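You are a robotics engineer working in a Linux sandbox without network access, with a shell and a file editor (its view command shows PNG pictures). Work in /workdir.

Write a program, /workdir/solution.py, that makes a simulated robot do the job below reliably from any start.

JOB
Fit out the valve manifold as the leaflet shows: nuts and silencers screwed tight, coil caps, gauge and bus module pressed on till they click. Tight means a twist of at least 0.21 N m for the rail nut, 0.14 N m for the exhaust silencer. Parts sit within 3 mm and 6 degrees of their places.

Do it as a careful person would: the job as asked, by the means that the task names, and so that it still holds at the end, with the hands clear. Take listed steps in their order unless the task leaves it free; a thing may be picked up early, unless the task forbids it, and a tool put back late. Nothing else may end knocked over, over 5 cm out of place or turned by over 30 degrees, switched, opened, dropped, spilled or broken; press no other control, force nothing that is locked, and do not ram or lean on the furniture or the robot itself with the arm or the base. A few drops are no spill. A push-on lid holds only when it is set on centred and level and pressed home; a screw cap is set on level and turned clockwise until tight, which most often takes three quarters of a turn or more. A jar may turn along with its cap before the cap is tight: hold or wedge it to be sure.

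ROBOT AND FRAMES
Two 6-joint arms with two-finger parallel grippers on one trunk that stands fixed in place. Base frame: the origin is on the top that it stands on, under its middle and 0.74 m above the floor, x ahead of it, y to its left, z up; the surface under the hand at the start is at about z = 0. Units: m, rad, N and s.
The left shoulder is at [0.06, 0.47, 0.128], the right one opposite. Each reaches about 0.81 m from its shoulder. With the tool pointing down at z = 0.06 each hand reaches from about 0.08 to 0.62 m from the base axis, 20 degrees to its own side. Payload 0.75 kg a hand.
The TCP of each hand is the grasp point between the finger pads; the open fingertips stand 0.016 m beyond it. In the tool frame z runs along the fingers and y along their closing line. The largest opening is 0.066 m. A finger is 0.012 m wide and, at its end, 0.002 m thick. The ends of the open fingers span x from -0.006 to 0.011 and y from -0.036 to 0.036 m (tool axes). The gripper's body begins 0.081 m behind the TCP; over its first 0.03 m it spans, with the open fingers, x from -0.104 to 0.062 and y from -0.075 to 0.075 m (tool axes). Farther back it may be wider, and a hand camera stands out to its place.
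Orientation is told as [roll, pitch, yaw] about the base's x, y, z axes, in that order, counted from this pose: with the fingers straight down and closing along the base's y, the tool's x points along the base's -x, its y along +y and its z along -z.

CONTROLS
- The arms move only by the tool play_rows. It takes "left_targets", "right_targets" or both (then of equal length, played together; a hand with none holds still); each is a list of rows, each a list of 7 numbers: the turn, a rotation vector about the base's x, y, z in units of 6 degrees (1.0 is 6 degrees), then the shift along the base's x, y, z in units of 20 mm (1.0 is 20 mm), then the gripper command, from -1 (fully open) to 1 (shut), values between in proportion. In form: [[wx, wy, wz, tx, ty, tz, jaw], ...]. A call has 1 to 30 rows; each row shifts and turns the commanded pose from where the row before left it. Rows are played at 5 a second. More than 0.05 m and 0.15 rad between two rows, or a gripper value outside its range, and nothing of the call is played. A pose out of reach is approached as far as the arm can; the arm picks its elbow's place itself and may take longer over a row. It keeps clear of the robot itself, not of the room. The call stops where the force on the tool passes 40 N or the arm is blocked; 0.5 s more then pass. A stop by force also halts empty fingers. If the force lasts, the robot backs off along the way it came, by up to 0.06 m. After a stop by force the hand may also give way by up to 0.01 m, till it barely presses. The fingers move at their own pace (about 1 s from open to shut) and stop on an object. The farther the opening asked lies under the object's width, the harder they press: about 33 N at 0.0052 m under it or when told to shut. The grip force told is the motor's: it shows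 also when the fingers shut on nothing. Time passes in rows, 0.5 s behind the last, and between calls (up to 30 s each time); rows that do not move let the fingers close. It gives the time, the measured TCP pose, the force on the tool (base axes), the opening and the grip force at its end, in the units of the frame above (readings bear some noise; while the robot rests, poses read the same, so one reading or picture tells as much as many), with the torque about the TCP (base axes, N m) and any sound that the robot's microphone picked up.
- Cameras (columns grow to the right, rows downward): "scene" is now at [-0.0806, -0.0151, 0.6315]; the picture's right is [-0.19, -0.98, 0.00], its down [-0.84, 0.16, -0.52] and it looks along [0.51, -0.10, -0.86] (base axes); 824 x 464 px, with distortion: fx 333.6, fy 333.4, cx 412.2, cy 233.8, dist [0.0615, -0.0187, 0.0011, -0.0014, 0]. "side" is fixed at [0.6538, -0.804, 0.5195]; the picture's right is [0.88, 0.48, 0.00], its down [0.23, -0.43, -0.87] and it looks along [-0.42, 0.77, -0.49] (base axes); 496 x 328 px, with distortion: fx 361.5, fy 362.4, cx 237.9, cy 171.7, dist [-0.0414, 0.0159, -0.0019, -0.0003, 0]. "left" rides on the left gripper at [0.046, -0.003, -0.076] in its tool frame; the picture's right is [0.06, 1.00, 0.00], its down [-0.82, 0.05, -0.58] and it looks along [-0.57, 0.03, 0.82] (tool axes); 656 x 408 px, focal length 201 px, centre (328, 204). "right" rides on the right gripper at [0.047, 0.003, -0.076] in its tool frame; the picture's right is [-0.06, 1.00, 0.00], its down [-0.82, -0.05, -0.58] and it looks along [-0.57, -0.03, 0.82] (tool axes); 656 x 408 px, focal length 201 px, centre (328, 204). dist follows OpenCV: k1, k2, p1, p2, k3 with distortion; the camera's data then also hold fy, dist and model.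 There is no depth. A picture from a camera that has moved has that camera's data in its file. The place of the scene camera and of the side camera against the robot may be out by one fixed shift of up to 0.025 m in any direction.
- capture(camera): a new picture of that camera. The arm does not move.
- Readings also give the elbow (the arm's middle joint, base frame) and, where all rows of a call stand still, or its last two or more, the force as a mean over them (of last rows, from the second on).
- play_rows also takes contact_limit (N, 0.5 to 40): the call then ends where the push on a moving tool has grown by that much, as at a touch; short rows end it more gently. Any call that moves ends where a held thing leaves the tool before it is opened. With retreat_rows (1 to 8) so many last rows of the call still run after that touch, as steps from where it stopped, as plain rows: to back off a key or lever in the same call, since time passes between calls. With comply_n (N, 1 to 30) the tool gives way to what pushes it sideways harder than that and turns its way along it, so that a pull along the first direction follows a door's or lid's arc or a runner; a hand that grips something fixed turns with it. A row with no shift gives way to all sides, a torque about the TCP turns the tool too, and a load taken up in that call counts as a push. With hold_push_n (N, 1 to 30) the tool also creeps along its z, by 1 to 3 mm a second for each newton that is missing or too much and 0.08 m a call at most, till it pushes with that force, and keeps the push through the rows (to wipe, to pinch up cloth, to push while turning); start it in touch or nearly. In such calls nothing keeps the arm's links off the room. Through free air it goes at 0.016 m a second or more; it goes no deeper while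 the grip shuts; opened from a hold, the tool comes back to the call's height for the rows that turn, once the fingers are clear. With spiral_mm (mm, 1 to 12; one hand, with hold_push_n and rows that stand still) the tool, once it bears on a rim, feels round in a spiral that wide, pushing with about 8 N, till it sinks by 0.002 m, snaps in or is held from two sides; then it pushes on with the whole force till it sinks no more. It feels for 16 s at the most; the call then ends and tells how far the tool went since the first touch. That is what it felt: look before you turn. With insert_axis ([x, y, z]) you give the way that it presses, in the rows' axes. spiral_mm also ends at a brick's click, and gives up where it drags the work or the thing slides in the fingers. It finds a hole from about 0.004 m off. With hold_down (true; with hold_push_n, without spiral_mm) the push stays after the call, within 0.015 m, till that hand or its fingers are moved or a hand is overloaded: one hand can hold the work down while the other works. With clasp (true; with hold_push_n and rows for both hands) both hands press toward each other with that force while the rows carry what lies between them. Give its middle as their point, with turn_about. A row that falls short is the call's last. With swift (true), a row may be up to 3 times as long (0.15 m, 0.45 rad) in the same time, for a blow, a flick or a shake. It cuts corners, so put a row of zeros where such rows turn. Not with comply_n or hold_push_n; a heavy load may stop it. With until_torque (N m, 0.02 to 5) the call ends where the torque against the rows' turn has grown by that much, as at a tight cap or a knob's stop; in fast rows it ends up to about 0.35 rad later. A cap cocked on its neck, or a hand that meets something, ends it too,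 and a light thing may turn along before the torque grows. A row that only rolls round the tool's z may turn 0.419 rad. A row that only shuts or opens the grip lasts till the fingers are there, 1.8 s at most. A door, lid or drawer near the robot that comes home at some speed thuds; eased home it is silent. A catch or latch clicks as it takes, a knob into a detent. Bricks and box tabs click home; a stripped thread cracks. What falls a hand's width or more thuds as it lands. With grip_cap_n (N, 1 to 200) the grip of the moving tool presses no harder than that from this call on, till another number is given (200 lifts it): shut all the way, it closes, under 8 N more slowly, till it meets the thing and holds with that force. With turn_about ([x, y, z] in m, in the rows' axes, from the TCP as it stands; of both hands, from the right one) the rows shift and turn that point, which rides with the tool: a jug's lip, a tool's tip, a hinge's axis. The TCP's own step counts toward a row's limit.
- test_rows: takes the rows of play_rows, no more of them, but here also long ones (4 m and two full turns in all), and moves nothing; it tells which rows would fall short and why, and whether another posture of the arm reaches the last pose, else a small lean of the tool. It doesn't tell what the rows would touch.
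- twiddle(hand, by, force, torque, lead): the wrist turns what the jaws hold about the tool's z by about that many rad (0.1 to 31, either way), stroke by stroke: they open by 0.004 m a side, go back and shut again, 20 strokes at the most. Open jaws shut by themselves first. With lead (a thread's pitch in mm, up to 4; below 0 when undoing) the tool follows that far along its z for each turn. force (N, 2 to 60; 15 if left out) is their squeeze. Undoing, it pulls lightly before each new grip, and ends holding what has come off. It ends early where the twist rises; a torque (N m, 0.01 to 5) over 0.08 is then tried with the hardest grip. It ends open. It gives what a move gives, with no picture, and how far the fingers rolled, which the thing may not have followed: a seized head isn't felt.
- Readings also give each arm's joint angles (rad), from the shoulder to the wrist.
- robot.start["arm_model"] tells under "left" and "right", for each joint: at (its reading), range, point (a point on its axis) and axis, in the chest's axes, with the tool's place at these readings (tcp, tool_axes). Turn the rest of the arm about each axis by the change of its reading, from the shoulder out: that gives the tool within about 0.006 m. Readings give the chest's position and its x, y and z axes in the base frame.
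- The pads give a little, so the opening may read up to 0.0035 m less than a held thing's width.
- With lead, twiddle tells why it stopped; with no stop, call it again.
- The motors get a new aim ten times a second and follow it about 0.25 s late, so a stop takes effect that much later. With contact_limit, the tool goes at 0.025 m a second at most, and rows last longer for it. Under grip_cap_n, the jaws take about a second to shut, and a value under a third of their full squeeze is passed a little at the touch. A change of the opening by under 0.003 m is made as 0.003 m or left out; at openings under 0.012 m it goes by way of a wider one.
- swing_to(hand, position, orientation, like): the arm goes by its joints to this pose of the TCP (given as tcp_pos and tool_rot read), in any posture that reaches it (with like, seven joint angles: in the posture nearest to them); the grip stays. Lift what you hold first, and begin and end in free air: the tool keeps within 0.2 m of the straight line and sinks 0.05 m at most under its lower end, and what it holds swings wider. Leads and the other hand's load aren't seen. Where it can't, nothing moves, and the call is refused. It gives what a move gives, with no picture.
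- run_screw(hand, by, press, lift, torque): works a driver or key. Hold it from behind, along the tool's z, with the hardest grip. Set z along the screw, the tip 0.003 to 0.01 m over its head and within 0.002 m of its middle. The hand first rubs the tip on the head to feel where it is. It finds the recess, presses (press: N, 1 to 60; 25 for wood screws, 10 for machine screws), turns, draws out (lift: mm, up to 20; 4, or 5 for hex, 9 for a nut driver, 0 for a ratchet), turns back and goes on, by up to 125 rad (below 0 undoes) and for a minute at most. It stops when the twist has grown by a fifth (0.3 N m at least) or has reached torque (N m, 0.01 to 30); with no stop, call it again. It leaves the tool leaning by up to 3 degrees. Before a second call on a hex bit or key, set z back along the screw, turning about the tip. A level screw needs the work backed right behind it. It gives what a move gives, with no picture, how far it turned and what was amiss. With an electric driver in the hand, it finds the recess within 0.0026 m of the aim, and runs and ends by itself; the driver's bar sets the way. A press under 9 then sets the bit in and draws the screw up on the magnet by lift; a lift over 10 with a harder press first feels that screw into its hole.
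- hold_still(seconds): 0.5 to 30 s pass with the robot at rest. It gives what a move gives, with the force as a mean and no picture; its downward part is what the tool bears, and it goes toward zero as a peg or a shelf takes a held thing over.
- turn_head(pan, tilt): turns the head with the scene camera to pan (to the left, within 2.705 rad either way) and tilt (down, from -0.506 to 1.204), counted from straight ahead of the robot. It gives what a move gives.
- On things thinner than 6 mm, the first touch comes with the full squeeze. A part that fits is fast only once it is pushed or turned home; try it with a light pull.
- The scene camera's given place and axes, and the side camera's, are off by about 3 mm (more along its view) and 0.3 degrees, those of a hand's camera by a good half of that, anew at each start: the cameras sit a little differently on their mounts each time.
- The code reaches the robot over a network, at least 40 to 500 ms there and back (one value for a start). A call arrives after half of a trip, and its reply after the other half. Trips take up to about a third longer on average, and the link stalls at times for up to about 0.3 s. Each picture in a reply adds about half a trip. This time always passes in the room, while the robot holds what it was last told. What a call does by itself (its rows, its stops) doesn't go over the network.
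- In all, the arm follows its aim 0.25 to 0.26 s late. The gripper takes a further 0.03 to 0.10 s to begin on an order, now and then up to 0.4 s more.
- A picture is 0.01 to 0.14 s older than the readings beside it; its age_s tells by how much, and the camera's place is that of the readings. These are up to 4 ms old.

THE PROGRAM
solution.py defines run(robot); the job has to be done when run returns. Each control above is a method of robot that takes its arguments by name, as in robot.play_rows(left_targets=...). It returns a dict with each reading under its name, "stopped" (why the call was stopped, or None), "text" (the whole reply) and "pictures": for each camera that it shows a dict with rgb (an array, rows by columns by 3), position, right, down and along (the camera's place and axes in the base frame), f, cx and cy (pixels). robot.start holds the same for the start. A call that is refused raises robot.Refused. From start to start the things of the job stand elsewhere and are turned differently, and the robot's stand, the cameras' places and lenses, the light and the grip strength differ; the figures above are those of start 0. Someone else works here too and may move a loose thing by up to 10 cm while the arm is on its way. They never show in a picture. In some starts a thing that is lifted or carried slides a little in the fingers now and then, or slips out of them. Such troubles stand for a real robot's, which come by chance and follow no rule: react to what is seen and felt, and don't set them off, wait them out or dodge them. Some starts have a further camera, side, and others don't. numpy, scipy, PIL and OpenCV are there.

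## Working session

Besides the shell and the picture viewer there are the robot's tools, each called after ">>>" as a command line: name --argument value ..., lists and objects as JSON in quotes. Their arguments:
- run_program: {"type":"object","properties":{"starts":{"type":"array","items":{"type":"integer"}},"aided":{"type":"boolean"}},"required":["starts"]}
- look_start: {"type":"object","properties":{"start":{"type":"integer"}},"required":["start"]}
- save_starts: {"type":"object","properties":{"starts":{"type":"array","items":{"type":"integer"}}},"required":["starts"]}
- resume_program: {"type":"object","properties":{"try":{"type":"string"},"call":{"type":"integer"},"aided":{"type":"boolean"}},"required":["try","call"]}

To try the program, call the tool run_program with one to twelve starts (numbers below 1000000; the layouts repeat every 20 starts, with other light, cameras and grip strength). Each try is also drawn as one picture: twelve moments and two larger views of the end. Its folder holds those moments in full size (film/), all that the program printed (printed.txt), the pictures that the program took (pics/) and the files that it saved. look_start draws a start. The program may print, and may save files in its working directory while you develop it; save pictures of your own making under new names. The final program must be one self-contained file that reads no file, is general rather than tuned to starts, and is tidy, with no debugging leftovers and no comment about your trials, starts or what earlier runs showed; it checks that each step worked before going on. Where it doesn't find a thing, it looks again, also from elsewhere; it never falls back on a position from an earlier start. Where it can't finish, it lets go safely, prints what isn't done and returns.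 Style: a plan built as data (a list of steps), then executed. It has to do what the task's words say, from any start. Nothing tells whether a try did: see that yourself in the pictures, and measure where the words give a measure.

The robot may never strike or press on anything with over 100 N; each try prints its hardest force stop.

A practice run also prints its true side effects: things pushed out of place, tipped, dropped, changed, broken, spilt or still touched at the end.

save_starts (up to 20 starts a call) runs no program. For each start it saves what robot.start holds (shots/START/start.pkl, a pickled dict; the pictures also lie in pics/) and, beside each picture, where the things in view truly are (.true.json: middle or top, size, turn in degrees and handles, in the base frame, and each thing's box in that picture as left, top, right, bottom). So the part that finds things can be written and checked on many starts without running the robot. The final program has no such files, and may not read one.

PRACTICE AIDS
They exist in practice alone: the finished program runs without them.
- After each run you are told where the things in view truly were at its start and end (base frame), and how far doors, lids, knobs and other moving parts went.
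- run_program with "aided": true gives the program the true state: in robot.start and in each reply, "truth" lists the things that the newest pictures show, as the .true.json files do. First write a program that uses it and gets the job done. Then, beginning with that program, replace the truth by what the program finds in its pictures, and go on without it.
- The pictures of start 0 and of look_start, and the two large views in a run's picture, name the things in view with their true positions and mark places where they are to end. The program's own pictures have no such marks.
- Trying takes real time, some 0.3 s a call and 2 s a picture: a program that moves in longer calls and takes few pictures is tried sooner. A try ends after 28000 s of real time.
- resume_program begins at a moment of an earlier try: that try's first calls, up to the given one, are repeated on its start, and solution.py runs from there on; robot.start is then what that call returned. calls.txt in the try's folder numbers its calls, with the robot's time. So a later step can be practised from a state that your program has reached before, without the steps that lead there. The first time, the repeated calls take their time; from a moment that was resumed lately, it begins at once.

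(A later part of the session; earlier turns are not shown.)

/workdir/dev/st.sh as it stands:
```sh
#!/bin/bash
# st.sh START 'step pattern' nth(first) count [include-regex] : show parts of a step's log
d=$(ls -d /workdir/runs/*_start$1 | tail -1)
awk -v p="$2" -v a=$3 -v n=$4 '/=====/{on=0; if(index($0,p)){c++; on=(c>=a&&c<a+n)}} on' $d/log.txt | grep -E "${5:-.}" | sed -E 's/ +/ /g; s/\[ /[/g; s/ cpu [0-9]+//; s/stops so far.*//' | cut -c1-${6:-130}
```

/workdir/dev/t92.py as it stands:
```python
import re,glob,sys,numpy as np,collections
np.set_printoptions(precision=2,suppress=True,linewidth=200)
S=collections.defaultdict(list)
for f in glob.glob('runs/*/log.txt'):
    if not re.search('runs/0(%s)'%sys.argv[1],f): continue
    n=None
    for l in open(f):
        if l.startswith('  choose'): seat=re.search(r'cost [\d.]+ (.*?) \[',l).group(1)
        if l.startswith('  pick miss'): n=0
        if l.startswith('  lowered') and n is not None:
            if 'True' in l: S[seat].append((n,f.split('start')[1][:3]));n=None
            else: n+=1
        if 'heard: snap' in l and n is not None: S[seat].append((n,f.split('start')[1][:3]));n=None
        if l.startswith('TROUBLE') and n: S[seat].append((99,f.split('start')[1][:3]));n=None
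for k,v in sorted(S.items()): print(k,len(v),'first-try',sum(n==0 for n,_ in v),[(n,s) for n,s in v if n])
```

>>> run_program --starts '[264,265,266,267,268,269,270,271,272,273,274,275]' --aided true

```text
start 264: the program ran to its end; ended at 1257 s after 1288 calls; force stops 0; side effects: none; picture: runs/036_start264/film.png
truly, at the start (base frame, m): blue valve middle [0.18, 0.017, 0.019], turned 4.0 degrees; green valve middle [0.366, 0.278, 0.019], turned 113.0 degrees; blue valve middle [0.475, 0.245, 0.019], turned -163.0 degrees; blanking plate middle [0.503, 0.355, 0.017], turned -88.0 degrees; green valve middle [0.234, 0.217, 0.019], turned -3.0 degrees; blue valve middle [0.498, 0.12, 0.019], turned 114.0 degrees; clamp rail middle [0.443, -0.072, 0.006], turned -81.0 degrees; coil cap middle [0.464, -0.398, 0.013], turned 35.0 degrees; coil cap middle [0.232, -0.329, 0.013], turned -1.0 degrees; coil cap middle [0.247, -0.221, 0.013], turned -176.0 degrees; coil cap middle [0.371, -0.409, 0.013], turned 146.0 degrees; coil cap middle [0.194, -0.069, 0.013], turned 111.0 degrees; rail nut middle [0.123, 0.304, 0.008], turned -125.0 degrees; rail nut middle [0.319, 0.35, 0.008], turned 126.0 degrees; exhaust silencer middle [0.622, -0.284, 0.024], turned 171.0 degrees; exhaust silencer middle [0.362, -0.362, 0.024], turned 98.0 degrees
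truly, at the end (base frame, m): blue valve middle [0.315, 0.017, 0.047], turned -90.0 degrees; green valve middle [0.315, -0.051, 0.047], turned -90.0 degrees; blue valve middle [0.315, 0.085, 0.047], turned -90.0 degrees; blanking plate middle [0.315, -0.017, 0.045], turned -90.0 degrees; green valve middle [0.315, 0.051, 0.047], turned -90.0 degrees; blue valve middle [0.315, -0.085, 0.047], turned -90.0 degrees; clamp rail middle [0.302, 0.001, 0.068], turned -90.0 degrees; coil cap middle [0.33, -0.051, 0.071], turned 0.0 degrees; coil cap middle [0.33, -0.085, 0.071], turned 0.0 degrees; coil cap middle [0.33, 0.051, 0.071], turned -90.0 degrees; coil cap middle [0.33, 0.017, 0.071], turned 89.0 degrees; coil cap middle [0.33, 0.085, 0.071], turned 90.0 degrees; rail nut middle [0.302, -0.122, 0.082], turned -88.0 degrees; rail nut middle [0.302, 0.122, 0.082], turned 136.0 degrees; exhaust silencer middle [0.377, -0.11, 0.043], turned -34.0 degrees; exhaust silencer middle [0.377, -0.045, 0.043], turned 132.0 degrees
The manifold is fitted out.

start 265: the program ran to its end; ended at 1322 s after 1303 calls; force stops 0; side effects: none; picture: runs/036_start265/film.png
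truly, at the start (base frame, m): blue valve middle [0.34, 0.506, 0.019], turned 72.0 degrees; green valve middle [0.447, 0.319, 0.019], turned -45.0 degrees; blue valve middle [0.328, 0.57, 0.019], turned -154.0 degrees; blanking plate middle [0.446, 0.212, 0.017], turned 44.0 degrees; green valve middle [0.152, 0.157, 0.019], turned -60.0 degrees; blue valve middle [0.161, 0.296, 0.019], turned 98.0 degrees; clamp rail middle [0.448, 0.021, 0.006], turned -94.0 degrees; coil cap middle [0.247, -0.182, 0.013], turned -108.0 degrees; coil cap middle [0.396, -0.204, 0.013], turned -10.0 degrees; coil cap middle [0.16, -0.215, 0.013], turned 96.0 degrees; coil cap middle [0.219, -0.258, 0.013], turned 39.0 degrees; coil cap middle [0.28, -0.223, 0.013], turned -9.0 degrees; rail nut middle [0.427, 0.384, 0.008], turned -77.0 degrees; rail nut middle [0.362, 0.435, 0.008], turned 79.0 degrees; exhaust silencer middle [0.124, 0.004, 0.024], turned 136.0 degrees; exhaust silencer middle [0.385, -0.069, 0.024], turned 145.0 degrees
truly, at the end (base frame, m): blue valve middle [0.265, 0.117, 0.047], turned -90.0 degrees; green valve middle [0.265, 0.151, 0.047], turned -90.0 degrees; blue valve middle [0.265, 0.185, 0.047], turned -90.0 degrees; blanking plate middle [0.265, 0.083, 0.045], turned -90.0 degrees; green valve middle [0.265, 0.049, 0.047], turned -90.0 degrees; blue valve middle [0.265, 0.015, 0.047], turned -90.0 degrees; clamp rail middle [0.252, 0.1, 0.068], turned -90.0 degrees; coil cap middle [0.28, 0.185, 0.071], turned -90.0 degrees; coil cap middle [0.28, 0.117, 0.071], turned 0.0 degrees; coil cap middle [0.28, 0.151, 0.071], turned 90.0 degrees; coil cap middle [0.28, 0.015, 0.071], turned 0.0 degrees; coil cap middle [0.28, 0.049, 0.071], turned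 90.0 degrees; rail nut middle [0.252, 0.222, 0.082], turned -74.0 degrees; rail nut middle [0.252, -0.022, 0.082], turned -13.0 degrees; exhaust silencer middle [0.327, 0.055, 0.043], turned 24.0 degrees; exhaust silencer middle [0.327, -0.01, 0.043], turned -142.0 degrees
set on blue valve (station 6): the blue valve is not where it was
The manifold is fitted out.

start 266: the program ran to its end; ended at 1440 s after 1107 calls; force stops 1, the hardest at 40 N; side effects: none; picture: runs/036_start266/film.png
truly, at the start (base frame, m): blue valve middle [0.554, 0.316, 0.019], turned -56.0 degrees; green valve middle [0.279, 0.454, 0.019], turned 82.0 degrees; blue valve middle [0.363, 0.26, 0.019], turned -87.0 degrees; blanking plate middle [0.191, 0.336, 0.017], turned -12.0 degrees; green valve middle [0.641, 0.375, 0.019], turned -91.0 degrees; blue valve middle [0.3, 0.33, 0.019], turned -67.0 degrees; clamp rail middle [0.442, -0.006, 0.006], turned -84.0 degrees; coil cap middle [0.339, -0.277, 0.013], turned 170.0 degrees; coil cap middle [0.25, -0.014, 0.013], turned 136.0 degrees; coil cap middle [0.364, -0.17, 0.013], turned -125.0 degrees; coil cap middle [0.152, -0.279, 0.013], turned 4.0 degrees; coil cap middle [0.084, -0.118, 0.013], turned -30.0 degrees; rail nut middle [0.498, 0.189, 0.008], turned -116.0 degrees; rail nut middle [0.228, 0.131, 0.008], turned -176.0 degrees; exhaust silencer middle [0.227, -0.237, 0.024], turned -75.0 degrees; exhaust silencer middle [0.183, 0.044, 0.024], turned 3.0 degrees
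truly, at the end (base frame, m): blue valve middle [0.315, -0.035, 0.047], turned -90.0 degrees; green valve middle [0.315, 0.101, 0.047], turned -90.0 degrees; blue valve middle [0.315, 0.135, 0.047], turned -90.0 degrees; blanking plate middle [0.315, 0.033, 0.045], turned -91.0 degrees; green valve middle [0.315, -0.001, 0.047], turned -90.0 degrees; blue valve middle [0.315, 0.067, 0.047], turned -91.0 degrees; clamp rail middle [0.303, 0.05, 0.068], turned -90.0 degrees; coil cap middle [0.33, 0.101, 0.071], turned -90.0 degrees; coil cap middle [0.33, -0.035, 0.071], turned -180.0 degrees; coil cap middle [0.33, -0.001, 0.071], turned -90.0 degrees; coil cap middle [0.33, 0.067, 0.071], turned -90.0 degrees; coil cap middle [0.33, 0.135, 0.071], turned -90.0 degrees; rail nut middle [0.302, -0.072, 0.082], turned 87.0 degrees; rail nut middle [0.302, 0.172, 0.082], turned 169.0 degrees; exhaust silencer middle [0.377, -0.06, 0.043], turned -42.0 degrees; exhaust silencer middle [0.377, 0.005, 0.043], turned -89.0 degrees
set on blue valve (station 1): the blue valve is not where it was
The manifold is fitted out.

start 267: the program ran to its end; ended at 1365 s after 1393 calls; force stops 0; side effects: none; picture: runs/036_start267/film.png
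truly, at the start (base frame, m): blue valve middle [0.591, 0.283, 0.019], turned 12.0 degrees; green valve middle [0.252, 0.364, 0.019], turned 145.0 degrees; blue valve middle [0.251, 0.426, 0.019], turned -82.0 degrees; blanking plate middle [0.264, 0.261, 0.017], turned 140.0 degrees; green valve middle [0.446, 0.311, 0.019], turned 139.0 degrees; blue valve middle [0.091, 0.288, 0.019], turned -153.0 degrees; clamp rail middle [0.468, 0.047, 0.006], turned -96.0 degrees; coil cap middle [0.185, -0.209, 0.013], turned 57.0 degrees; coil cap middle [0.358, -0.246, 0.013], turned 138.0 degrees; coil cap middle [0.238, -0.155, 0.013], turned 39.0 degrees; coil cap middle [0.254, -0.258, 0.013], turned -60.0 degrees; coil cap middle [0.348, -0.333, 0.013], turned -13.0 degrees; rail nut middle [0.26, 0.201, 0.008], turned -69.0 degrees; rail nut middle [0.328, 0.428, 0.008], turned 61.0 degrees; exhaust silencer middle [0.447, -0.313, 0.024], turned -77.0 degrees; exhaust silencer middle [0.238, -0.417, 0.024], turned -146.0 degrees
truly, at the end (base frame, m): blue valve middle [0.315, 0.017, 0.047], turned -90.0 degrees; green valve middle [0.315, -0.051, 0.047], turned -90.0 degrees; blue valve middle [0.315, 0.085, 0.047], turned -90.0 degrees; blanking plate middle [0.315, -0.017, 0.045], turned -90.0 degrees; green valve middle [0.315, 0.051, 0.047], turned -91.0 degrees; blue valve middle [0.315, -0.085, 0.047], turned -90.0 degrees; clamp rail middle [0.303, 0.0, 0.068], turned -90.0 degrees; coil cap middle [0.33, 0.017, 0.071], turned 0.0 degrees; coil cap middle [0.33, -0.085, 0.071], turned 180.0 degrees; coil cap middle [0.33, 0.085, 0.071], turned 180.0 degrees; coil cap middle [0.33, -0.051, 0.071], turned 180.0 degrees; coil cap middle [0.33, 0.051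, 0.071], turned 90.0 degrees; rail nut middle [0.302, 0.122, 0.082], turned -79.0 degrees; rail nut middle [0.302, -0.122, 0.082], turned 0.0 degrees; exhaust silencer middle [0.377, -0.045, 0.043], turned -19.0 degrees; exhaust silencer middle [0.377, -0.11, 0.043], turned -132.0 degrees
set on blue valve (station 3): the blue valve is not where it was
The manifold is fitted out.

start 268: the program ran to its end; ended at 1546 s after 1412 calls; force stops 0; side effects: none; picture: runs/036_start268/film.png
truly, at the start (base frame, m): blue valve middle [0.343, 0.363, 0.019], turned -36.0 degrees; green valve middle [0.097, 0.315, 0.019], turned 142.0 degrees; blue valve middle [0.101, 0.091, 0.019], turned 174.0 degrees; blanking plate middle [0.093, 0.22, 0.017], turned 146.0 degrees; green valve middle [0.189, 0.042, 0.019], turned -25.0 degrees; blue valve middle [0.268, 0.191, 0.019], turned -173.0 degrees; clamp rail middle [0.515, -0.041, 0.006], turned 84.0 degrees; coil cap middle [0.183, -0.536, 0.013], turned 10.0 degrees; coil cap middle [0.436, -0.348, 0.013], turned 148.0 degrees; coil cap middle [0.306, -0.312, 0.013], turned 58.0 degrees; coil cap middle [0.191, -0.094, 0.013], turned -40.0 degrees; coil cap middle [0.318, -0.385, 0.013], turned -17.0 degrees; rail nut middle [0.433, -0.006, 0.008], turned 53.0 degrees; rail nut middle [0.517, 0.193, 0.008], turned 9.0 degrees; exhaust silencer middle [0.364, -0.602, 0.024], turned -4.0 degrees; exhaust silencer middle [0.219, -0.361, 0.024], turned -139.0 degrees
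truly, at the end (base frame, m): blue valve middle [0.315, -0.015, 0.047], turned -89.0 degrees; green valve middle [0.315, -0.049, 0.047], turned -90.0 degrees; blue valve middle [0.315, -0.185, 0.047], turned -90.0 degrees; blanking plate middle [0.315, -0.117, 0.045], turned -90.0 degrees; green valve middle [0.315, -0.151, 0.047], turned -90.0 degrees; blue valve middle [0.315, -0.083, 0.047], turned -90.0 degrees; clamp rail middle [0.302, -0.1, 0.068], turned 90.0 degrees; coil cap middle [0.33, -0.185, 0.071], turned 0.0 degrees; coil cap middle [0.33, -0.151, 0.071], turned 0.0 degrees; coil cap middle [0.33, -0.083, 0.071], turned 90.0 degrees; coil cap middle [0.33, -0.015, 0.071], turned 180.0 degrees; coil cap middle [0.33, -0.049, 0.071], turned 0.0 degrees; rail nut middle [0.302, -0.222, 0.082], turned 73.0 degrees; rail nut middle [0.302, 0.022, 0.082], turned -68.0 degrees; exhaust silencer middle [0.377, -0.145, 0.043], turned 43.0 degrees; exhaust silencer middle [0.377, -0.21, 0.043], turned -123.0 degrees
set on blue valve (station 1): the blue valve slipped out of the fingers
set on green valve (station 2): the green valve slipped out of the fingers
The manifold is fitted out.

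start 269: the program ran to its end; ended at 1261 s after 1206 calls; force stops 1, the hardest at 40 N; side effects: none; picture: runs/036_start269/film.png
truly, at the start (base frame, m): blue valve middle [0.588, 0.506, 0.019], turned 161.0 degrees; green valve middle [0.339, 0.313, 0.019], turned -34.0 degrees; blue valve middle [0.225, 0.539, 0.019], turned -67.0 degrees; blanking plate middle [0.489, 0.499, 0.017], turned -157.0 degrees; green valve middle [0.274, 0.314, 0.019], turned -104.0 degrees; blue valve middle [0.386, 0.421, 0.019], turned 11.0 degrees; clamp rail middle [0.49, -0.121, 0.006], turned 69.0 degrees; coil cap middle [0.437, 0.058, 0.013], turned 63.0 degrees; coil cap middle [0.235, -0.108, 0.013], turned 161.0 degrees; coil cap middle [0.18, -0.092, 0.013], turned -139.0 degrees; coil cap middle [0.324, -0.238, 0.013], turned 91.0 degrees; coil cap middle [0.079, -0.159, 0.013], turned 155.0 degrees; rail nut middle [0.45, 0.308, 0.008], turned -23.0 degrees; rail nut middle [0.146, 0.236, 0.008], turned -161.0 degrees; exhaust silencer middle [0.461, 0.187, 0.024], turned -116.0 degrees; exhaust silencer middle [0.32, -0.085, 0.024], turned 0.0 degrees
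truly, at the end (base frame, m): blue valve middle [0.315, 0.117, 0.047], turned -90.0 degrees; green valve middle [0.315, 0.151, 0.047], turned -90.0 degrees; blue valve middle [0.315, 0.015, 0.047], turned -90.0 degrees; blanking plate middle [0.315, 0.083, 0.045], turned -90.0 degrees; green valve middle [0.315, 0.049, 0.047], turned -90.0 degrees; blue valve middle [0.315, 0.185, 0.047], turned -90.0 degrees; clamp rail middle [0.302, 0.1, 0.068], turned 90.0 degrees; coil cap middle [0.33, 0.151, 0.071], turned 0.0 degrees; coil cap middle [0.33, 0.117, 0.071], turned -179.0 degrees; coil cap middle [0.33, 0.185, 0.071], turned 90.0 degrees; coil cap middle [0.33, 0.049, 0.071], turned -179.0 degrees; coil cap middle [0.33, 0.015, 0.071], turned 90.0 degrees; rail nut middle [0.302, 0.222, 0.082], turned -68.0 degrees; rail nut middle [0.302, -0.022, 0.082], turned 58.0 degrees; exhaust silencer middle [0.377, 0.055, 0.043], turned 137.0 degrees; exhaust silencer middle [0.377, -0.01, 0.043], turned 162.0 degrees
set on blue valve (station 1): the blue valve is not where it was
set on exhaust silencer (exhaust 2): the exhaust silencer slipped out of the fingers
The manifold is fitted out.

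start 270: the program ran to its end; ended at 1501 s after 1253 calls; force stops 0; side effects: none; picture: runs/036_start270/film.png
truly, at the start (base frame, m): blue valve middle [0.163, 0.316, 0.019], turned 118.0 degrees; green valve middle [0.326, 0.318, 0.019], turned 153.0 degrees; blue valve middle [0.198, 0.184, 0.019], turned -59.0 degrees; blanking plate middle [0.386, 0.245, 0.017], turned -20.0 degrees; green valve middle [0.122, 0.066, 0.019], turned 10.0 degrees; blue valve middle [0.407, 0.314, 0.019], turned -91.0 degrees; clamp rail middle [0.422, 0.045, 0.006], turned -85.0 degrees; coil cap middle [0.38, -0.126, 0.013], turned -98.0 degrees; coil cap middle [0.118, -0.281, 0.013], turned 29.0 degrees; coil cap middle [0.418, -0.204, 0.013], turned 79.0 degrees; coil cap middle [0.216, -0.24, 0.013], turned 65.0 degrees; coil cap middle [0.185, -0.173, 0.013], turned 149.0 degrees; rail nut middle [0.137, -0.004, 0.008], turned -59.0 degrees; rail nut middle [0.123, 0.258, 0.008], turned 79.0 degrees; exhaust silencer middle [0.447, -0.151, 0.024], turned 158.0 degrees; exhaust silencer middle [0.142, -0.124, 0.024], turned -92.0 degrees
truly, at the end (base frame, m): blue valve middle [0.265, -0.085, 0.047], turned -90.0 degrees; green valve middle [0.265, -0.051, 0.047], turned -90.0 degrees; blue valve middle [0.265, 0.017, 0.047], turned -90.0 degrees; blanking plate middle [0.265, -0.017, 0.045], turned -90.0 degrees; green valve middle [0.265, 0.051, 0.047], turned -90.0 degrees; blue valve middle [0.265, 0.085, 0.047], turned -90.0 degrees; clamp rail middle [0.253, 0.0, 0.068], turned -90.0 degrees; coil cap middle [0.28, -0.051, 0.071], turned -90.0 degrees; coil cap middle [0.28, -0.085, 0.071], turned 0.0 degrees; coil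 cap middle [0.28, 0.085, 0.071], turned -180.0 degrees; coil cap middle [0.28, 0.051, 0.071], turned 90.0 degrees; coil cap middle [0.28, 0.017, 0.071], turned 90.0 degrees; rail nut middle [0.252, 0.122, 0.082], turned -15.0 degrees; rail nut middle [0.252, -0.122, 0.082], turned 33.0 degrees; exhaust silencer middle [0.327, -0.045, 0.043], turned -170.0 degrees; exhaust silencer middle [0.327, -0.11, 0.043], turned 91.0 degrees
The manifold is fitted out.

start 271: the program ran to its end; ended at 1663 s after 1631 calls; force stops 0; side effects: none; picture: runs/036_start271/film.png
truly, at the start (base frame, m): blue valve middle [0.165, 0.192, 0.019], turned 126.0 degrees; green valve middle [0.214, -0.036, 0.019], turned 151.0 degrees; blue valve middle [0.261, 0.14, 0.019], turned 50.0 degrees; blanking plate middle [0.433, 0.219, 0.017], turned -9.0 degrees; green valve middle [0.199, 0.302, 0.019], turned -59.0 degrees; blue valve middle [0.175, 0.1, 0.019], turned -130.0 degrees; clamp rail middle [0.47, -0.227, 0.006], turned -82.0 degrees; coil cap middle [0.571, -0.323, 0.013], turned -161.0 degrees; coil cap middle [0.241, -0.108, 0.013], turned -118.0 degrees; coil cap middle [0.29, -0.357, 0.013], turned -26.0 degrees; coil cap middle [0.024, -0.299, 0.013], turned -96.0 degrees; coil cap middle [0.292, -0.452, 0.013], turned -38.0 degrees; rail nut middle [0.316, 0.202, 0.008], turned 29.0 degrees; rail nut middle [0.571, 0.251, 0.008], turned 59.0 degrees; exhaust silencer middle [0.464, -0.464, 0.024], turned 65.0 degrees; exhaust silencer middle [0.228, -0.402, 0.024], turned -126.0 degrees
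truly, at the end (base frame, m): blue valve middle [0.315, -0.185, 0.047], turned -90.0 degrees; green valve middle [0.315, -0.049, 0.047], turned -90.0 degrees; blue valve middle [0.315, -0.015, 0.047], turned -90.0 degrees; blanking plate middle [0.315, -0.117, 0.045], turned -90.0 degrees; green valve middle [0.315, -0.151, 0.047], turned -90.0 degrees; blue valve middle [0.315, -0.083, 0.047], turned -90.0 degrees; clamp rail middle [0.302, -0.1, 0.068], turned -90.0 degrees; coil cap middle [0.33, -0.049, 0.071], turned 90.0 degrees; coil cap middle [0.33, -0.185, 0.071], turned 0.0 degrees; coil cap middle [0.33, -0.015, 0.071], turned -91.0 degrees; coil cap middle [0.33, -0.151, 0.071], turned -180.0 degrees; coil cap middle [0.33, -0.083, 0.071], turned 179.0 degrees; rail nut middle [0.302, 0.022, 0.082], turned -46.0 degrees; rail nut middle [0.302, -0.222, 0.082], turned -175.0 degrees; exhaust silencer middle [0.377, -0.145, 0.043], turned 136.0 degrees; exhaust silencer middle [0.377, -0.21, 0.043], turned 115.0 degrees
set on exhaust silencer (exhaust 2): the exhaust silencer slipped out of the fingers
The manifold is fitted out.

start 272: the program ran to its end; ended at 1286 s after 1020 calls; force stops 0; side effects: none; picture: runs/036_start272/film.png
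truly, at the start (base frame, m): blue valve middle [0.353, 0.221, 0.019], turned 18.0 degrees; green valve middle [0.419, 0.256, 0.019], turned 101.0 degrees; blue valve middle [0.267, 0.314, 0.019], turned 175.0 degrees; blanking plate middle [0.177, 0.102, 0.017], turned 163.0 degrees; green valve middle [0.495, 0.387, 0.019], turned -82.0 degrees; blue valve middle [0.392, 0.328, 0.019], turned -95.0 degrees; clamp rail middle [0.466, 0.03, 0.006], turned -72.0 degrees; coil cap middle [0.409, -0.224, 0.013], turned 155.0 degrees; coil cap middle [0.089, -0.178, 0.013], turned 2.0 degrees; coil cap middle [0.234, -0.283, 0.013], turned -62.0 degrees; coil cap middle [0.485, -0.156, 0.013], turned -39.0 degrees; coil cap middle [0.108, -0.133, 0.013], turned 53.0 degrees; rail nut middle [0.039, 0.212, 0.008], turned 86.0 degrees; rail nut middle [0.554, 0.252, 0.008], turned -135.0 degrees; exhaust silencer middle [0.205, -0.144, 0.024], turned 118.0 degrees; exhaust silencer middle [0.02, -0.271, 0.024], turned -129.0 degrees
truly, at the end (base frame, m): blue valve middle [0.265, 0.017, 0.047], turned -90.0 degrees; green valve middle [0.265, -0.051, 0.047], turned -90.0 degrees; blue valve middle [0.265, -0.085, 0.047], turned -90.0 degrees; blanking plate middle [0.265, -0.017, 0.045], turned -90.0 degrees; green valve middle [0.265, 0.051, 0.047], turned -90.0 degrees; blue valve middle [0.265, 0.085, 0.047], turned -90.0 degrees; clamp rail middle [0.252, 0.0, 0.068], turned -90.0 degrees; coil cap middle [0.28, 0.051, 0.071], turned -91.0 degrees; coil cap middle [0.28, 0.017, 0.071], turned 0.0 degrees; coil cap middle [0.28, -0.051, 0.071], turned 180.0 degrees; coil cap middle [0.28, -0.085, 0.071], turned -90.0 degrees; coil cap middle [0.28, 0.085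, 0.071], turned 0.0 degrees; rail nut middle [0.252, 0.122, 0.082], turned 76.0 degrees; rail nut middle [0.252, -0.122, 0.082], turned 151.0 degrees; exhaust silencer middle [0.327, -0.045, 0.043], turned 149.0 degrees; exhaust silencer middle [0.327, -0.11, 0.043], turned 149.0 degrees
The manifold is fitted out.

start 273: the program ran to its end; ended at 1239 s after 1318 calls; force stops 0; side effects: none; picture: runs/036_start273/film.png
truly, at the start (base frame, m): blue valve middle [0.096, 0.037, 0.019], turned 124.0 degrees; green valve middle [0.166, 0.213, 0.019], turned 122.0 degrees; blue valve middle [0.301, 0.278, 0.019], turned 138.0 degrees; blanking plate middle [0.247, 0.434, 0.017], turned -108.0 degrees; green valve middle [0.34, 0.37, 0.019], turned 1.0 degrees; blue valve middle [0.164, 0.292, 0.019], turned -55.0 degrees; clamp rail middle [0.439, -0.065, 0.006], turned -81.0 degrees; coil cap middle [0.456, -0.35, 0.013], turned -103.0 degrees; coil cap middle [0.239, -0.261, 0.013], turned -171.0 degrees; coil cap middle [0.167, -0.375, 0.013], turned 55.0 degrees; coil cap middle [0.158, -0.163, 0.013], turned 79.0 degrees; coil cap middle [0.419, -0.246, 0.013], turned -76.0 degrees; rail nut middle [0.34, 0.19, 0.008], turned 48.0 degrees; rail nut middle [0.208, 0.353, 0.008], turned -99.0 degrees; exhaust silencer middle [0.1, -0.186, 0.024], turned -20.0 degrees; exhaust silencer middle [0.197, 0.007, 0.024], turned -81.0 degrees
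truly, at the end (base frame, m): blue valve middle [0.265, -0.085, 0.047], turned -90.0 degrees; green valve middle [0.265, -0.051, 0.047], turned -90.0 degrees; blue valve middle [0.265, 0.085, 0.047], turned -90.0 degrees; blanking plate middle [0.265, -0.017, 0.045], turned -90.0 degrees; green valve middle [0.265, 0.051, 0.047], turned -90.0 degrees; blue valve middle [0.265, 0.017, 0.047], turned -90.0 degrees; clamp rail middle [0.252, 0.001, 0.068], turned -90.0 degrees; coil cap middle [0.28, -0.051, 0.071], turned -180.0 degrees; coil cap middle [0.28, 0.085, 0.071], turned 90.0 degrees; coil cap middle [0.28, -0.085, 0.071], turned 0.0 degrees; coil cap middle [0.28, 0.017, 0.071], turned 90.0 degrees; coil cap middle [0.28, 0.051, 0.071], turned -89.0 degrees; rail nut middle [0.252, 0.122, 0.082], turned 21.0 degrees; rail nut middle [0.252, -0.122, 0.082], turned -28.0 degrees; exhaust silencer middle [0.327, -0.045, 0.043], turned 36.0 degrees; exhaust silencer middle [0.327, -0.11, 0.043], turned 161.0 degrees
The manifold is fitted out.

start 274: the program ran to its end; ended at 1489 s after 1289 calls; force stops 1, the hardest at 40 N; side effects: none; picture: runs/036_start274/film.png
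truly, at the start (base frame, m): blue valve middle [0.174, 0.137, 0.019], turned -147.0 degrees; green valve middle [0.461, 0.264, 0.019], turned 164.0 degrees; blue valve middle [0.252, 0.418, 0.019], turned 154.0 degrees; blanking plate middle [0.402, 0.384, 0.017], turned -14.0 degrees; green valve middle [0.574, 0.326, 0.019], turned 83.0 degrees; blue valve middle [0.309, 0.226, 0.019], turned 103.0 degrees; clamp rail middle [0.452, 0.036, 0.006], turned -103.0 degrees; coil cap middle [0.504, -0.142, 0.013], turned -135.0 degrees; coil cap middle [0.482, -0.318, 0.013], turned -171.0 degrees; coil cap middle [0.454, -0.173, 0.013], turned -82.0 degrees; coil cap middle [0.475, -0.392, 0.013], turned -16.0 degrees; coil cap middle [0.361, -0.356, 0.013], turned 31.0 degrees; rail nut middle [0.464, 0.365, 0.008], turned 26.0 degrees; rail nut middle [0.235, 0.244, 0.008], turned 45.0 degrees; exhaust silencer middle [0.263, -0.21, 0.024], turned 33.0 degrees; exhaust silencer middle [0.117, -0.156, 0.024], turned 169.0 degrees
truly, at the end (base frame, m): blue valve middle [0.315, 0.085, 0.047], turned -90.0 degrees; green valve middle [0.315, 0.051, 0.047], turned -90.0 degrees; blue valve middle [0.315, -0.085, 0.047], turned -90.0 degrees; blanking plate middle [0.315, -0.017, 0.045], turned -90.0 degrees; green valve middle [0.315, -0.051, 0.047], turned -90.0 degrees; blue valve middle [0.315, 0.017, 0.047], turned -90.0 degrees; clamp rail middle [0.302, 0.0, 0.068], turned -90.0 degrees; coil cap middle [0.33, -0.051, 0.071], turned 180.0 degrees; coil cap middle [0.33, 0.051, 0.071], turned -89.0 degrees; coil cap middle [0.33, 0.017, 0.071], turned 179.0 degrees; coil cap middle [0.33, 0.085, 0.071], turned 90.0 degrees; coil cap middle [0.33, -0.085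, 0.071], turned 90.0 degrees; rail nut middle [0.302, -0.122, 0.082], turned -86.0 degrees; rail nut middle [0.302, 0.122, 0.082], turned 48.0 degrees; exhaust silencer middle [0.377, -0.045, 0.043], turned 83.0 degrees; exhaust silencer middle [0.377, -0.11, 0.043], turned 22.0 degrees
The manifold is fitted out.

start 275: the program ran to its end; ended at 1448 s after 1638 calls; force stops 0; side effects: none; picture: runs/036_start275/film.png
truly, at the start (base frame, m): blue valve middle [0.629, 0.102, 0.019], turned -131.0 degrees; green valve middle [0.212, 0.373, 0.019], turned -41.0 degrees; blue valve middle [0.37, 0.15, 0.019], turned -86.0 degrees; blanking plate middle [0.458, 0.194, 0.017], turned 110.0 degrees; green valve middle [0.219, 0.287, 0.019], turned -64.0 degrees; blue valve middle [0.241, 0.206, 0.019], turned -36.0 degrees; clamp rail middle [0.447, -0.411, 0.006], turned 81.0 degrees; coil cap middle [0.297, -0.44, 0.013], turned 36.0 degrees; coil cap middle [0.248, -0.284, 0.013], turned -116.0 degrees; coil cap middle [0.209, -0.451, 0.013], turned 53.0 degrees; coil cap middle [0.238, -0.157, 0.013], turned 65.0 degrees; coil cap middle [0.254, -0.362, 0.013], turned -79.0 degrees; rail nut middle [0.245, 0.052, 0.008], turned -60.0 degrees; rail nut middle [0.428, 0.043, 0.008], turned -31.0 degrees; exhaust silencer middle [0.351, -0.47, 0.024], turned 95.0 degrees; exhaust silencer middle [0.191, -0.129, 0.024], turned 130.0 degrees
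truly, at the end (base frame, m): blue valve middle [0.315, -0.185, 0.047], turned -90.0 degrees; green valve middle [0.315, -0.151, 0.047], turned -90.0 degrees; blue valve middle [0.315, -0.015, 0.047], turned -90.0 degrees; blanking plate middle [0.315, -0.117, 0.045], turned -90.0 degrees; green valve middle [0.315, -0.049, 0.047], turned -89.0 degrees; blue valve middle [0.315, -0.083, 0.047], turned -90.0 degrees; clamp rail middle [0.302, -0.1, 0.068], turned 90.0 degrees; coil cap middle [0.33, -0.049, 0.071], turned 0.0 degrees; coil cap middle [0.33, -0.015, 0.071], turned 90.0 degrees; coil cap middle [0.33, -0.185, 0.071], turned 90.0 degrees; coil cap middle [0.33, -0.151, 0.071], turned 90.0 degrees; coil cap middle [0.33, -0.083, 0.071], turned -90.0 degrees; rail nut middle [0.302, 0.022, 0.082], turned -146.0 degrees; rail nut middle [0.302, -0.222, 0.082], turned -149.0 degrees; exhaust silencer middle [0.377, -0.145, 0.043], turned 136.0 degrees; exhaust silencer middle [0.377, -0.21, 0.043], turned 17.0 degrees
set on blue valve (station 1): the blue valve is not where it was
set on green valve (station 5): the green valve slipped out of the fingers
The manifold is fitted out.
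```

```bash
cd /workdir && cp -r src bak/src036 && OMP_NUM_THREADS=1 python dev/t92.py 36; grep -h "sight" runs/036_*/log.txt | cut -c1-100; grep -n -B4 -A2 -i "stopped\|force on the tool" runs/036_start{266,269,274}/log.txt | grep -v "until_torque" | grep -i -B4 -A2 "40 N\|passed" | cut -c1-230 | head -50
```

```text
coil 1 12 first-try 11 [(1, '269')]
coil 2 12 first-try 10 [(1, '264'), (2, '273')]
coil 3 12 first-try 9 [(1, '271'), (1, '267'), (1, '275')]
coil 5 12 first-try 11 [(1, '275')]
coil 6 12 first-try 9 [(1, '264'), (7, '269'), (1, '275')]
exhaust 1 12 first-try 12 []
exhaust 2 12 first-try 11 [(1, '266')]
station 1 12 first-try 12 []
station 2 12 first-try 11 [(1, '267')]
station 3 12 first-try 11 [(1, '266')]
station 4 12 first-try 10 [(1, '265'), (1, '266')]
station 5 12 first-try 12 []
station 6 12 first-try 11 [(2, '270')]
stud 1 12 first-try 12 []
stud 2 12 first-try 12 []
the connector 12 first-try 12 []
the gauge port 12 first-try 11 [(1, '270')]
the gauge port at all 3 first-try 2 [(1, '271')]
the rack 1 first-try 1 []
the studs 12 first-try 10 [(1, '270'), (2, '266')]
  sight 0.76 r[-0.1  0.6  0.2] t[ 1.2  0.4 -0.6] ([0.302, -0.001, 0.097], -90.0, 0, [0.091, 0.104]) 
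  sight 0.85 r[ 0.2 -0.3 -0. ] t[-1.1  0.1 -1.6] ([0.251, 0.101, 0.094], -90.0, 0, [0.087, 0.101]) [
  sight 0.87 r[ 0.2 -0.2 -0.2] t[-2.8  0.3  0.2] ([0.302, 0.048, 0.096], -90.0, 0, [0.09, 0.103]) [3
  sight 0.86 r[ 0.1  0.1 -0.1] t[-0.2  0.2 -0.1] ([0.302, 0.051, 0.097], -90.0, 0, [0.091, 0.104]) [
  sight 0.83 r[-0.2  0.2 -0.1] t[ 0.7 -0.7 -2.2] ([0.301, 0.0, 0.097], -90.0, 0, [0.09, 0.103]) [297
  sight 0.85 r[ 0.1 -0.1 -0.1] t[-2.9 -0.1 -0.2] ([0.301, -0.103, 0.097], 90.0, 0, [0.091, 0.104]) [
  sight 0.85 r[ 0.2  0.2 -0.1] t[-1.4  0.  -0.1] ([0.302, 0.099, 0.099], 90.0, 0, [0.093, 0.106]) [2
  sight 0.72 r[0.2 0.3 0.2] t[ 3.   0.1 -1.1] ([0.251, 0.003, 0.097], -90.0, 0, [0.09, 0.104]) [253.
  sight 0.75 r[ 0.1 -0.1 -0.1] t[ 1.1  0.3 -0.3] ([0.252, 0.0, 0.099], -90.0, 0, [0.092, 0.105]) [25
  sight 0.70 r[-0.1  0.3  0.1] t[ 1.   0.1 -1.5] ([0.302, -0.103, 0.094], -90.0, 1, [0.088, 0.1]) [ 
  sight 0.80 r[-0.1 -0.   0. ] t[-1.2  0.5  0.5] ([0.251, 0.002, 0.097], -90.0, 0, [0.09, 0.103]) [2
  sight 0.65 r[-0.1  0.5 -0. ] t[ 2.4 -0.5 -2. ] ([0.252, -0.003, 0.094], -90.0, 0, [0.088, 0.101]) 
  sight 0.79 r[ 0.1 -0.1  0. ] t[ 0.1 -0.3 -0.3] ([0.302, 0.001, 0.097], -90.0, 0, [0.091, 0.103]) [
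  sight 0.78 r[-0.1  0.6  0.2] t[ 1.7 -0.  -2.2] ([0.302, -0.103, 0.094], 90.0, 0, [0.088, 0.1]) [ 3
runs/036_start266/log.txt-1564-1351.0 r n2 [328.2  64.4  79.2] F [1. 3. 8.] Mz 0.00 op 17.3/33
runs/036_start266/log.txt-1565-   pushed 6
runs/036_start266/log.txt-1566-1352.1 r n2 [328.2  64.4  79.1] F [-5. -8. 10.] Mz -0.04 op 17.3/33
runs/036_start266/log.txt-1567-   pushed 12
runs/036_start266/log.txt:1568:1353.5 r n2 [328.1  64.2  78.3] F [-11. -21. -10.] Mz -0.07 op 17.3/33 heard: snap stopped in row 2 (right hand): the force on the tool passed its limit at 40 N (the readings are from after the stop)
runs/036_start266/log.txt-1569-1354.5 r n0 [328.1  64.2  78.3] F [ 1.  1. -3.] Mz 0.01 op 17.3/33
runs/036_start266/log.txt-1570-1355.6 r n1 [329.7  64.   78.7] F [-0. -0. -2.] Mz 0.00 op 23.2/0
--
runs/036_start269/log.txt-1702-  hand sup 0.92 ext 46 innov [-0.3  0.3 -0.2] [0.6 0.7 0.6] sd [ 5.7 12.4  7.2]
runs/036_start269/log.txt-1703-  load sup 0.68>0.94 ext 45 change [ 0.5  3.1 -0.3] [ 3.4 -0.1 -3.1]
runs/036_start269/log.txt-1704-  pic 179 cpu 45
runs/036_start269/log.txt-1705-  lowered coil cap False r[-0.2  2.9  0.2] t[-4.   0.7  4.4] ([0.33, 0.015, 0.072], 89.0, 1, [0.059, 0.084])
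runs/036_start269/log.txt:1706:1226.6 r n2 hold_push_n=6 spiral_mm=4 insert_axis=[0, 0, -1] [324.7  14.6  78.2] F [ 7. 15.  7.] Mz -0.04 op 17.2/33 the right tool went since the first touch: [-0.0001, 0.0002, 0.0] stopped in row 2
runs/036_start269/log.txt-1707-  hand sup 0.92 ext 44 innov [-0.2  0.4 -0.1] [0.6 0.7 0.7] sd [ 5.4 13.2  6.9]
runs/036_start269/log.txt-1708-  load sup 0.96>0.96 ext 45 change [ 0.  0. -0.] [ 0. -0.  0.]
--
runs/036_start274/log.txt-1557-1371.2 r n2 [332.4  49.3  79. ] F [-7. -7. 12.] Mz -0.14 op 17.1/28
runs/036_start274/log.txt-1558-   pushed 12
runs/036_start274/log.txt-1559-1372.4 r n2 [332.3  49.3  79. ] F [-7. -3. 14.] Mz -0.09 op 17.1/28
runs/036_start274/log.txt-1560-   pushed 17
runs/036_start274/log.txt:1561:1373.9 r n2 [332.   49.8  77.9] F [ 6. 10.  4.] Mz 0.06 op 17.4/28 heard: snap stopped in row 2 (right hand): the force on the tool passed its limit at 40 N (the readings are from after the stop); th
runs/036_start274/log.txt-1562-1374.8 r n0 [332.   49.8  77.9] F [ -9. -15. -10.] Mz -0.05 op 17.4/28
runs/036_start274/log.txt-1563-1376.8 r n1 [334.6  49.5  78.2] F [3. 5. 1.] Mz 0.02 op 23.1/0
```

```bash
cd /workdir && dev/st.sh 269 'press on coil cap (coil 6)' 1 140 'pic |load|hand|hover|lowered|push|confirm|locate|pick' 190
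```

```text
 pic 166
 pick miss [0.3 -0.8 -0.9] cost 1.1
 hand sup 0.97 ext 46 innov [-0. 0.4 -0.1] [1. -0.1 0. ] sd [6.4 35.2 56.3]
 load sup 0.96>0.96 ext 52 change [0.1 0.1 -0.1] [-0.1 0.1 -1.3]
 pic 167
 hand sup 0.94 ext 46 innov [0.1 0.4 -0.1] [0.6 0.4 1. ] sd [5.8 30.7 10. ]
 load sup 0.94>0.94 ext 52 change [-0.1 -0.4 -0.1] [0.1 0. -0.4]
 pic 168
 hand sup 0.90 ext 54 innov [-0.6 0.2 -0.1] [0.6 1.2 0.4] sd [5.3 14.3 6.3]
 load sup 0.94>0.94 ext 53 change [-0.1 0.1 0. ] [0.1 0. -0.1]
 pic 169
 hover r[0.1 -0.1 0.1] t[0.3 0.1 10.3] slant 8
 hand sup 0.92 ext 46 innov [0.3 0.4 -0.1] [0.5 -0. 0.7] sd [5.7 13.2 7.4]
 load sup 0.72>0.97 ext 55 change [-0.6 2.3 -0.2] [3. 0.4 -3. ]
 pic 170
 lowered coil cap False r[0.4 2.3 0.2] t[-3.6 0.4 4.2] ([0.33, 0.015, 0.072], 90.0, 0, [0.059, 0.084])
 hand sup 0.63 ext 35 innov [2.4 1.6 -0.6] [-0.5 -4.6 -1.3] sd [25.2 19.7 18.3]
 load sup 0.88>0.88 ext 54 change [-0.5 0. 0.2] [-0.4 0.2 0.4]
 pic 171
 hand sup 0.94 ext 18 innov [-0. 0. 0.] [0. -0.1 0. ] sd [60. 34.8 55.6]
 load sup 0.83>0.83 ext 54 change [-0.5 1. 0.1] [0.8 0.3 -0.7]
 pic 172
 hand sup 0.83 ext 18 innov [0. 0.1 0.1] [0. -0. 0.] sd [60. 34.9 54.9]
 load sup 0.86>0.86 ext 56 change [-0.3 -0.8 -0.1] [-0.4 0.1 0.2]
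 pic 173
 hover r[-0. 0.2 -0. ] t[-0.3 0.2 12.4] slant 10
 hand sup 0.92 ext 17 innov [-0. 0. 0.] [0. -0.1 0. ] sd [60. 34.9 54.7]
 load sup 0.76>0.76 ext 56 change [-0. -0. -0.] [-0. -0. 0.]
 pic 174
 lowered coil cap False r[0.6 -0.5 0.2] t[-0.1 0.1 11.1] ([0.333, 0.014, 0.079], 90.0, 3, [0.066, 0.092])
1207.9 r n2 hold_push_n=6 spiral_mm=3 insert_axis=[0, 0, -1] [328.6 4.1 85.3] F [3. 11. 16.] Mz -0.01 op 17.2/33 the right tool went since the first touch: [0.0018, -0.0091, 0.0001]
 hand sup 0.82 ext 13 innov [-0. 0.1 0.1] [0. -0.1 0. ] sd [60. 31.7 56. ]
 load sup 0.75>0.75 ext 56 change [-0. -0. 0.] [-0. 0. 0.]
 pic 175
 lowered coil cap False r[1.1 -0.6 0.6] t[1.4 -8.7 11.1] ([0.334, 0.005, 0.079], 90.0, 3, [0.066, 0.092])
 hand sup 0.94 ext 20 innov [-0. 0. 0.1] [0. -0.1 0. ] sd [60. 35.5 55.8]
 load sup 0.96>0.96 ext 53 change [0.3 -2.9 -0.3] [-2.4 -0.3 1.9]
 pic 176
 hand sup 0.93 ext 38 innov [-0.1 0.5 -0.2] [0.7 0.1 -0.1] sd [7.2 35.1 55.5]
 load sup 0.94>0.94 ext 53 change [0.6 0.2 -0.3] [-0.2 -0.3 0.5]
 pic 177
 hand sup 0.89 ext 42 innov [-0.7 0.2 -0.1] [0.2 1.5 1.1] sd [6. 27.6 9.1]
 load sup 0.93>0.93 ext 53 change [0.1 0.3 -0. ] [-0.2 -0. 0.3]
 pic 178
 hover r[0. -0.2 -0.2] t[0.3 -0.3 13. ] slant 8
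 hand sup 0.92 ext 46 innov [-0.3 0.3 -0.2] [0.6 0.7 0.6] sd [5.7 12.4 7.2]
 load sup 0.68>0.94 ext 45 change [0.5 3.1 -0.3] [3.4 -0.1 -3.1]
 pic 179
 lowered coil cap False r[-0.2 2.9 0.2] t[-4. 0.7 4.4] ([0.33, 0.015, 0.072], 89.0, 1, [0.059, 0.084])
1226.6 r n2 hold_push_n=6 spiral_mm=4 insert_axis=[0, 0, -1] [324.7 14.6 78.2] F [7. 15. 7.] Mz -0.04 op 17.2/33 the right tool went since the first touch: [-0.0001, 0.0002, 0.0] stopped in 
 hand sup 0.92 ext 44 innov [-0.2 0.4 -0.1] [0.6 0.7 0.7] sd [5.4 13.2 6.9]
 load sup 0.96>0.96 ext 45 change [0. 0. -0.] [0. -0. 0.]
 pic 180
 lowered coil cap False r[-1. 3. -0.4] t[-4. 0.8 4.5] ([0.33, 0.015, 0.072], 89.0, 1, [0.059, 0.084])
 hand sup 0.65 ext 30 innov [1.6 1. -0.4] [-0.6 -2.6 -0.2] sd [25.9 20.6 18.3]
 load sup 1.00>1.00 ext 52 change [-0.1 -4.1 0.1] [-3.1 0. 2.3]
 pic 181
 hand sup 0.91 ext 40 innov [-0. 0.4 -0.2] [0.5 0.2 -0.1] sd [7.3 34.9 55.6]
 load sup 0.92>0.92 ext 52 change [-0. 1. 0.] [-0.1 -0.1 0.6]
 pic 182
 hand sup 0.88 ext 35 innov [-0. 0.6 -0.1] [0.8 0.4 0.3] sd [7.6 34.8 55.3]
 load sup 0.95>0.95 ext 52 change [-0. -0.1 -0. ] [0.1 0.1 -0.1]
 pic 183
 hover r[0. -0. 0.] t[0.3 -0.3 11. ] slant 8
 hand sup 0.97 ext 46 innov [0. 0.2 -0.1] [0.3 -0.1 0.6] sd [5.7 14. 6.6]
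 load sup 0.81>0.81 ext 52 change [0. -0. 0.] [0. 0. -0.]
 pic 184
 lowered coil cap False r[0.3 -0.3 0.1] t[-0.3 1. 7.7] ([0.33, 0.015, 0.077], 89.0, 0, [0.065, 0.09])
 hand sup 0.94 ext 40 innov [-0. 0.4 -0. ] [0.4 0.2 -0.1] sd [7.6 35.5 56.1]
 load sup 0.97>0.97 ext 52 change [0.1 0.2 0.1] [-0.4 -0.1 0.6]
 pic 185
 hand sup 0.96 ext 35 innov [-0.1 0.6 -0.2] [0.9 -0. -0. ] sd [8.1 34.8 55.7]
 load sup 0.93>0.93 ext 52 change [0. 0.1 -0. ] [0.2 0. -0.1]
 pic 186
 hand sup 0.96 ext 46 innov [0.1 0.4 -0.1] [0.6 0.1 0.7] sd [6. 16.3 6.6]
 load sup 0.92>0.92 ext 52 change [-0.1 -0.2 0.1] [-0. 0.1 -0.1]
 pic 187
 hover r[-0.2 0.1 0.2] t[-0.2 -0.3 12.4] slant 8
 hand sup 0.92 ext 46 innov [0.1 0.1 -0.1] [0.2 0.3 0.7] sd [5.6 12.2 7.1]
 load sup 0.69>0.96 ext 56 change [0.7 2.6 -0. ] [3.3 -0.3 -3.2]
 pic 188
 lowered coil cap False r[-0.4 2.5 -0.2] t[-3.6 0.3 4. ] ([0.33, 0.015, 0.072], 89.0, 0, [0.059, 0.084])
1253.0 r n2 hold_push_n=6 spiral_mm=6 insert_axis=[0, 0, -1] [324.5 13.7 77.2] F [5. 11. 5.] Mz -0.09 op 17.2/33 the right tool went since the first touch: [-0.0004, -0.0004, -0.001] heard: 
 confirm coil 6 True r[0. 0. 90.] t[0. 0. 0.]
```

```bash
cd /workdir && cat dev/t94.py; OMP_NUM_THREADS=1 python dev/t94.py 4 269:169,170,178,179,187,188
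```

```text
from vt import *
ims=[]
for s in sys.argv[2:]:
    st,ns=s.split(':')
    for n in ns.split(','):
        pic=kp(f'{st}:{n}');d=pic.d;T=d['tool']@d['hold'];K=KIND[d['load']]
        box=around(pic,apply(d['tool'],UP*.012),55)
        ims+=[label(draw(pic,[(K.shape,T)],3,box=box),pic.name)]
sheet(ims,int(sys.argv[1]))
```

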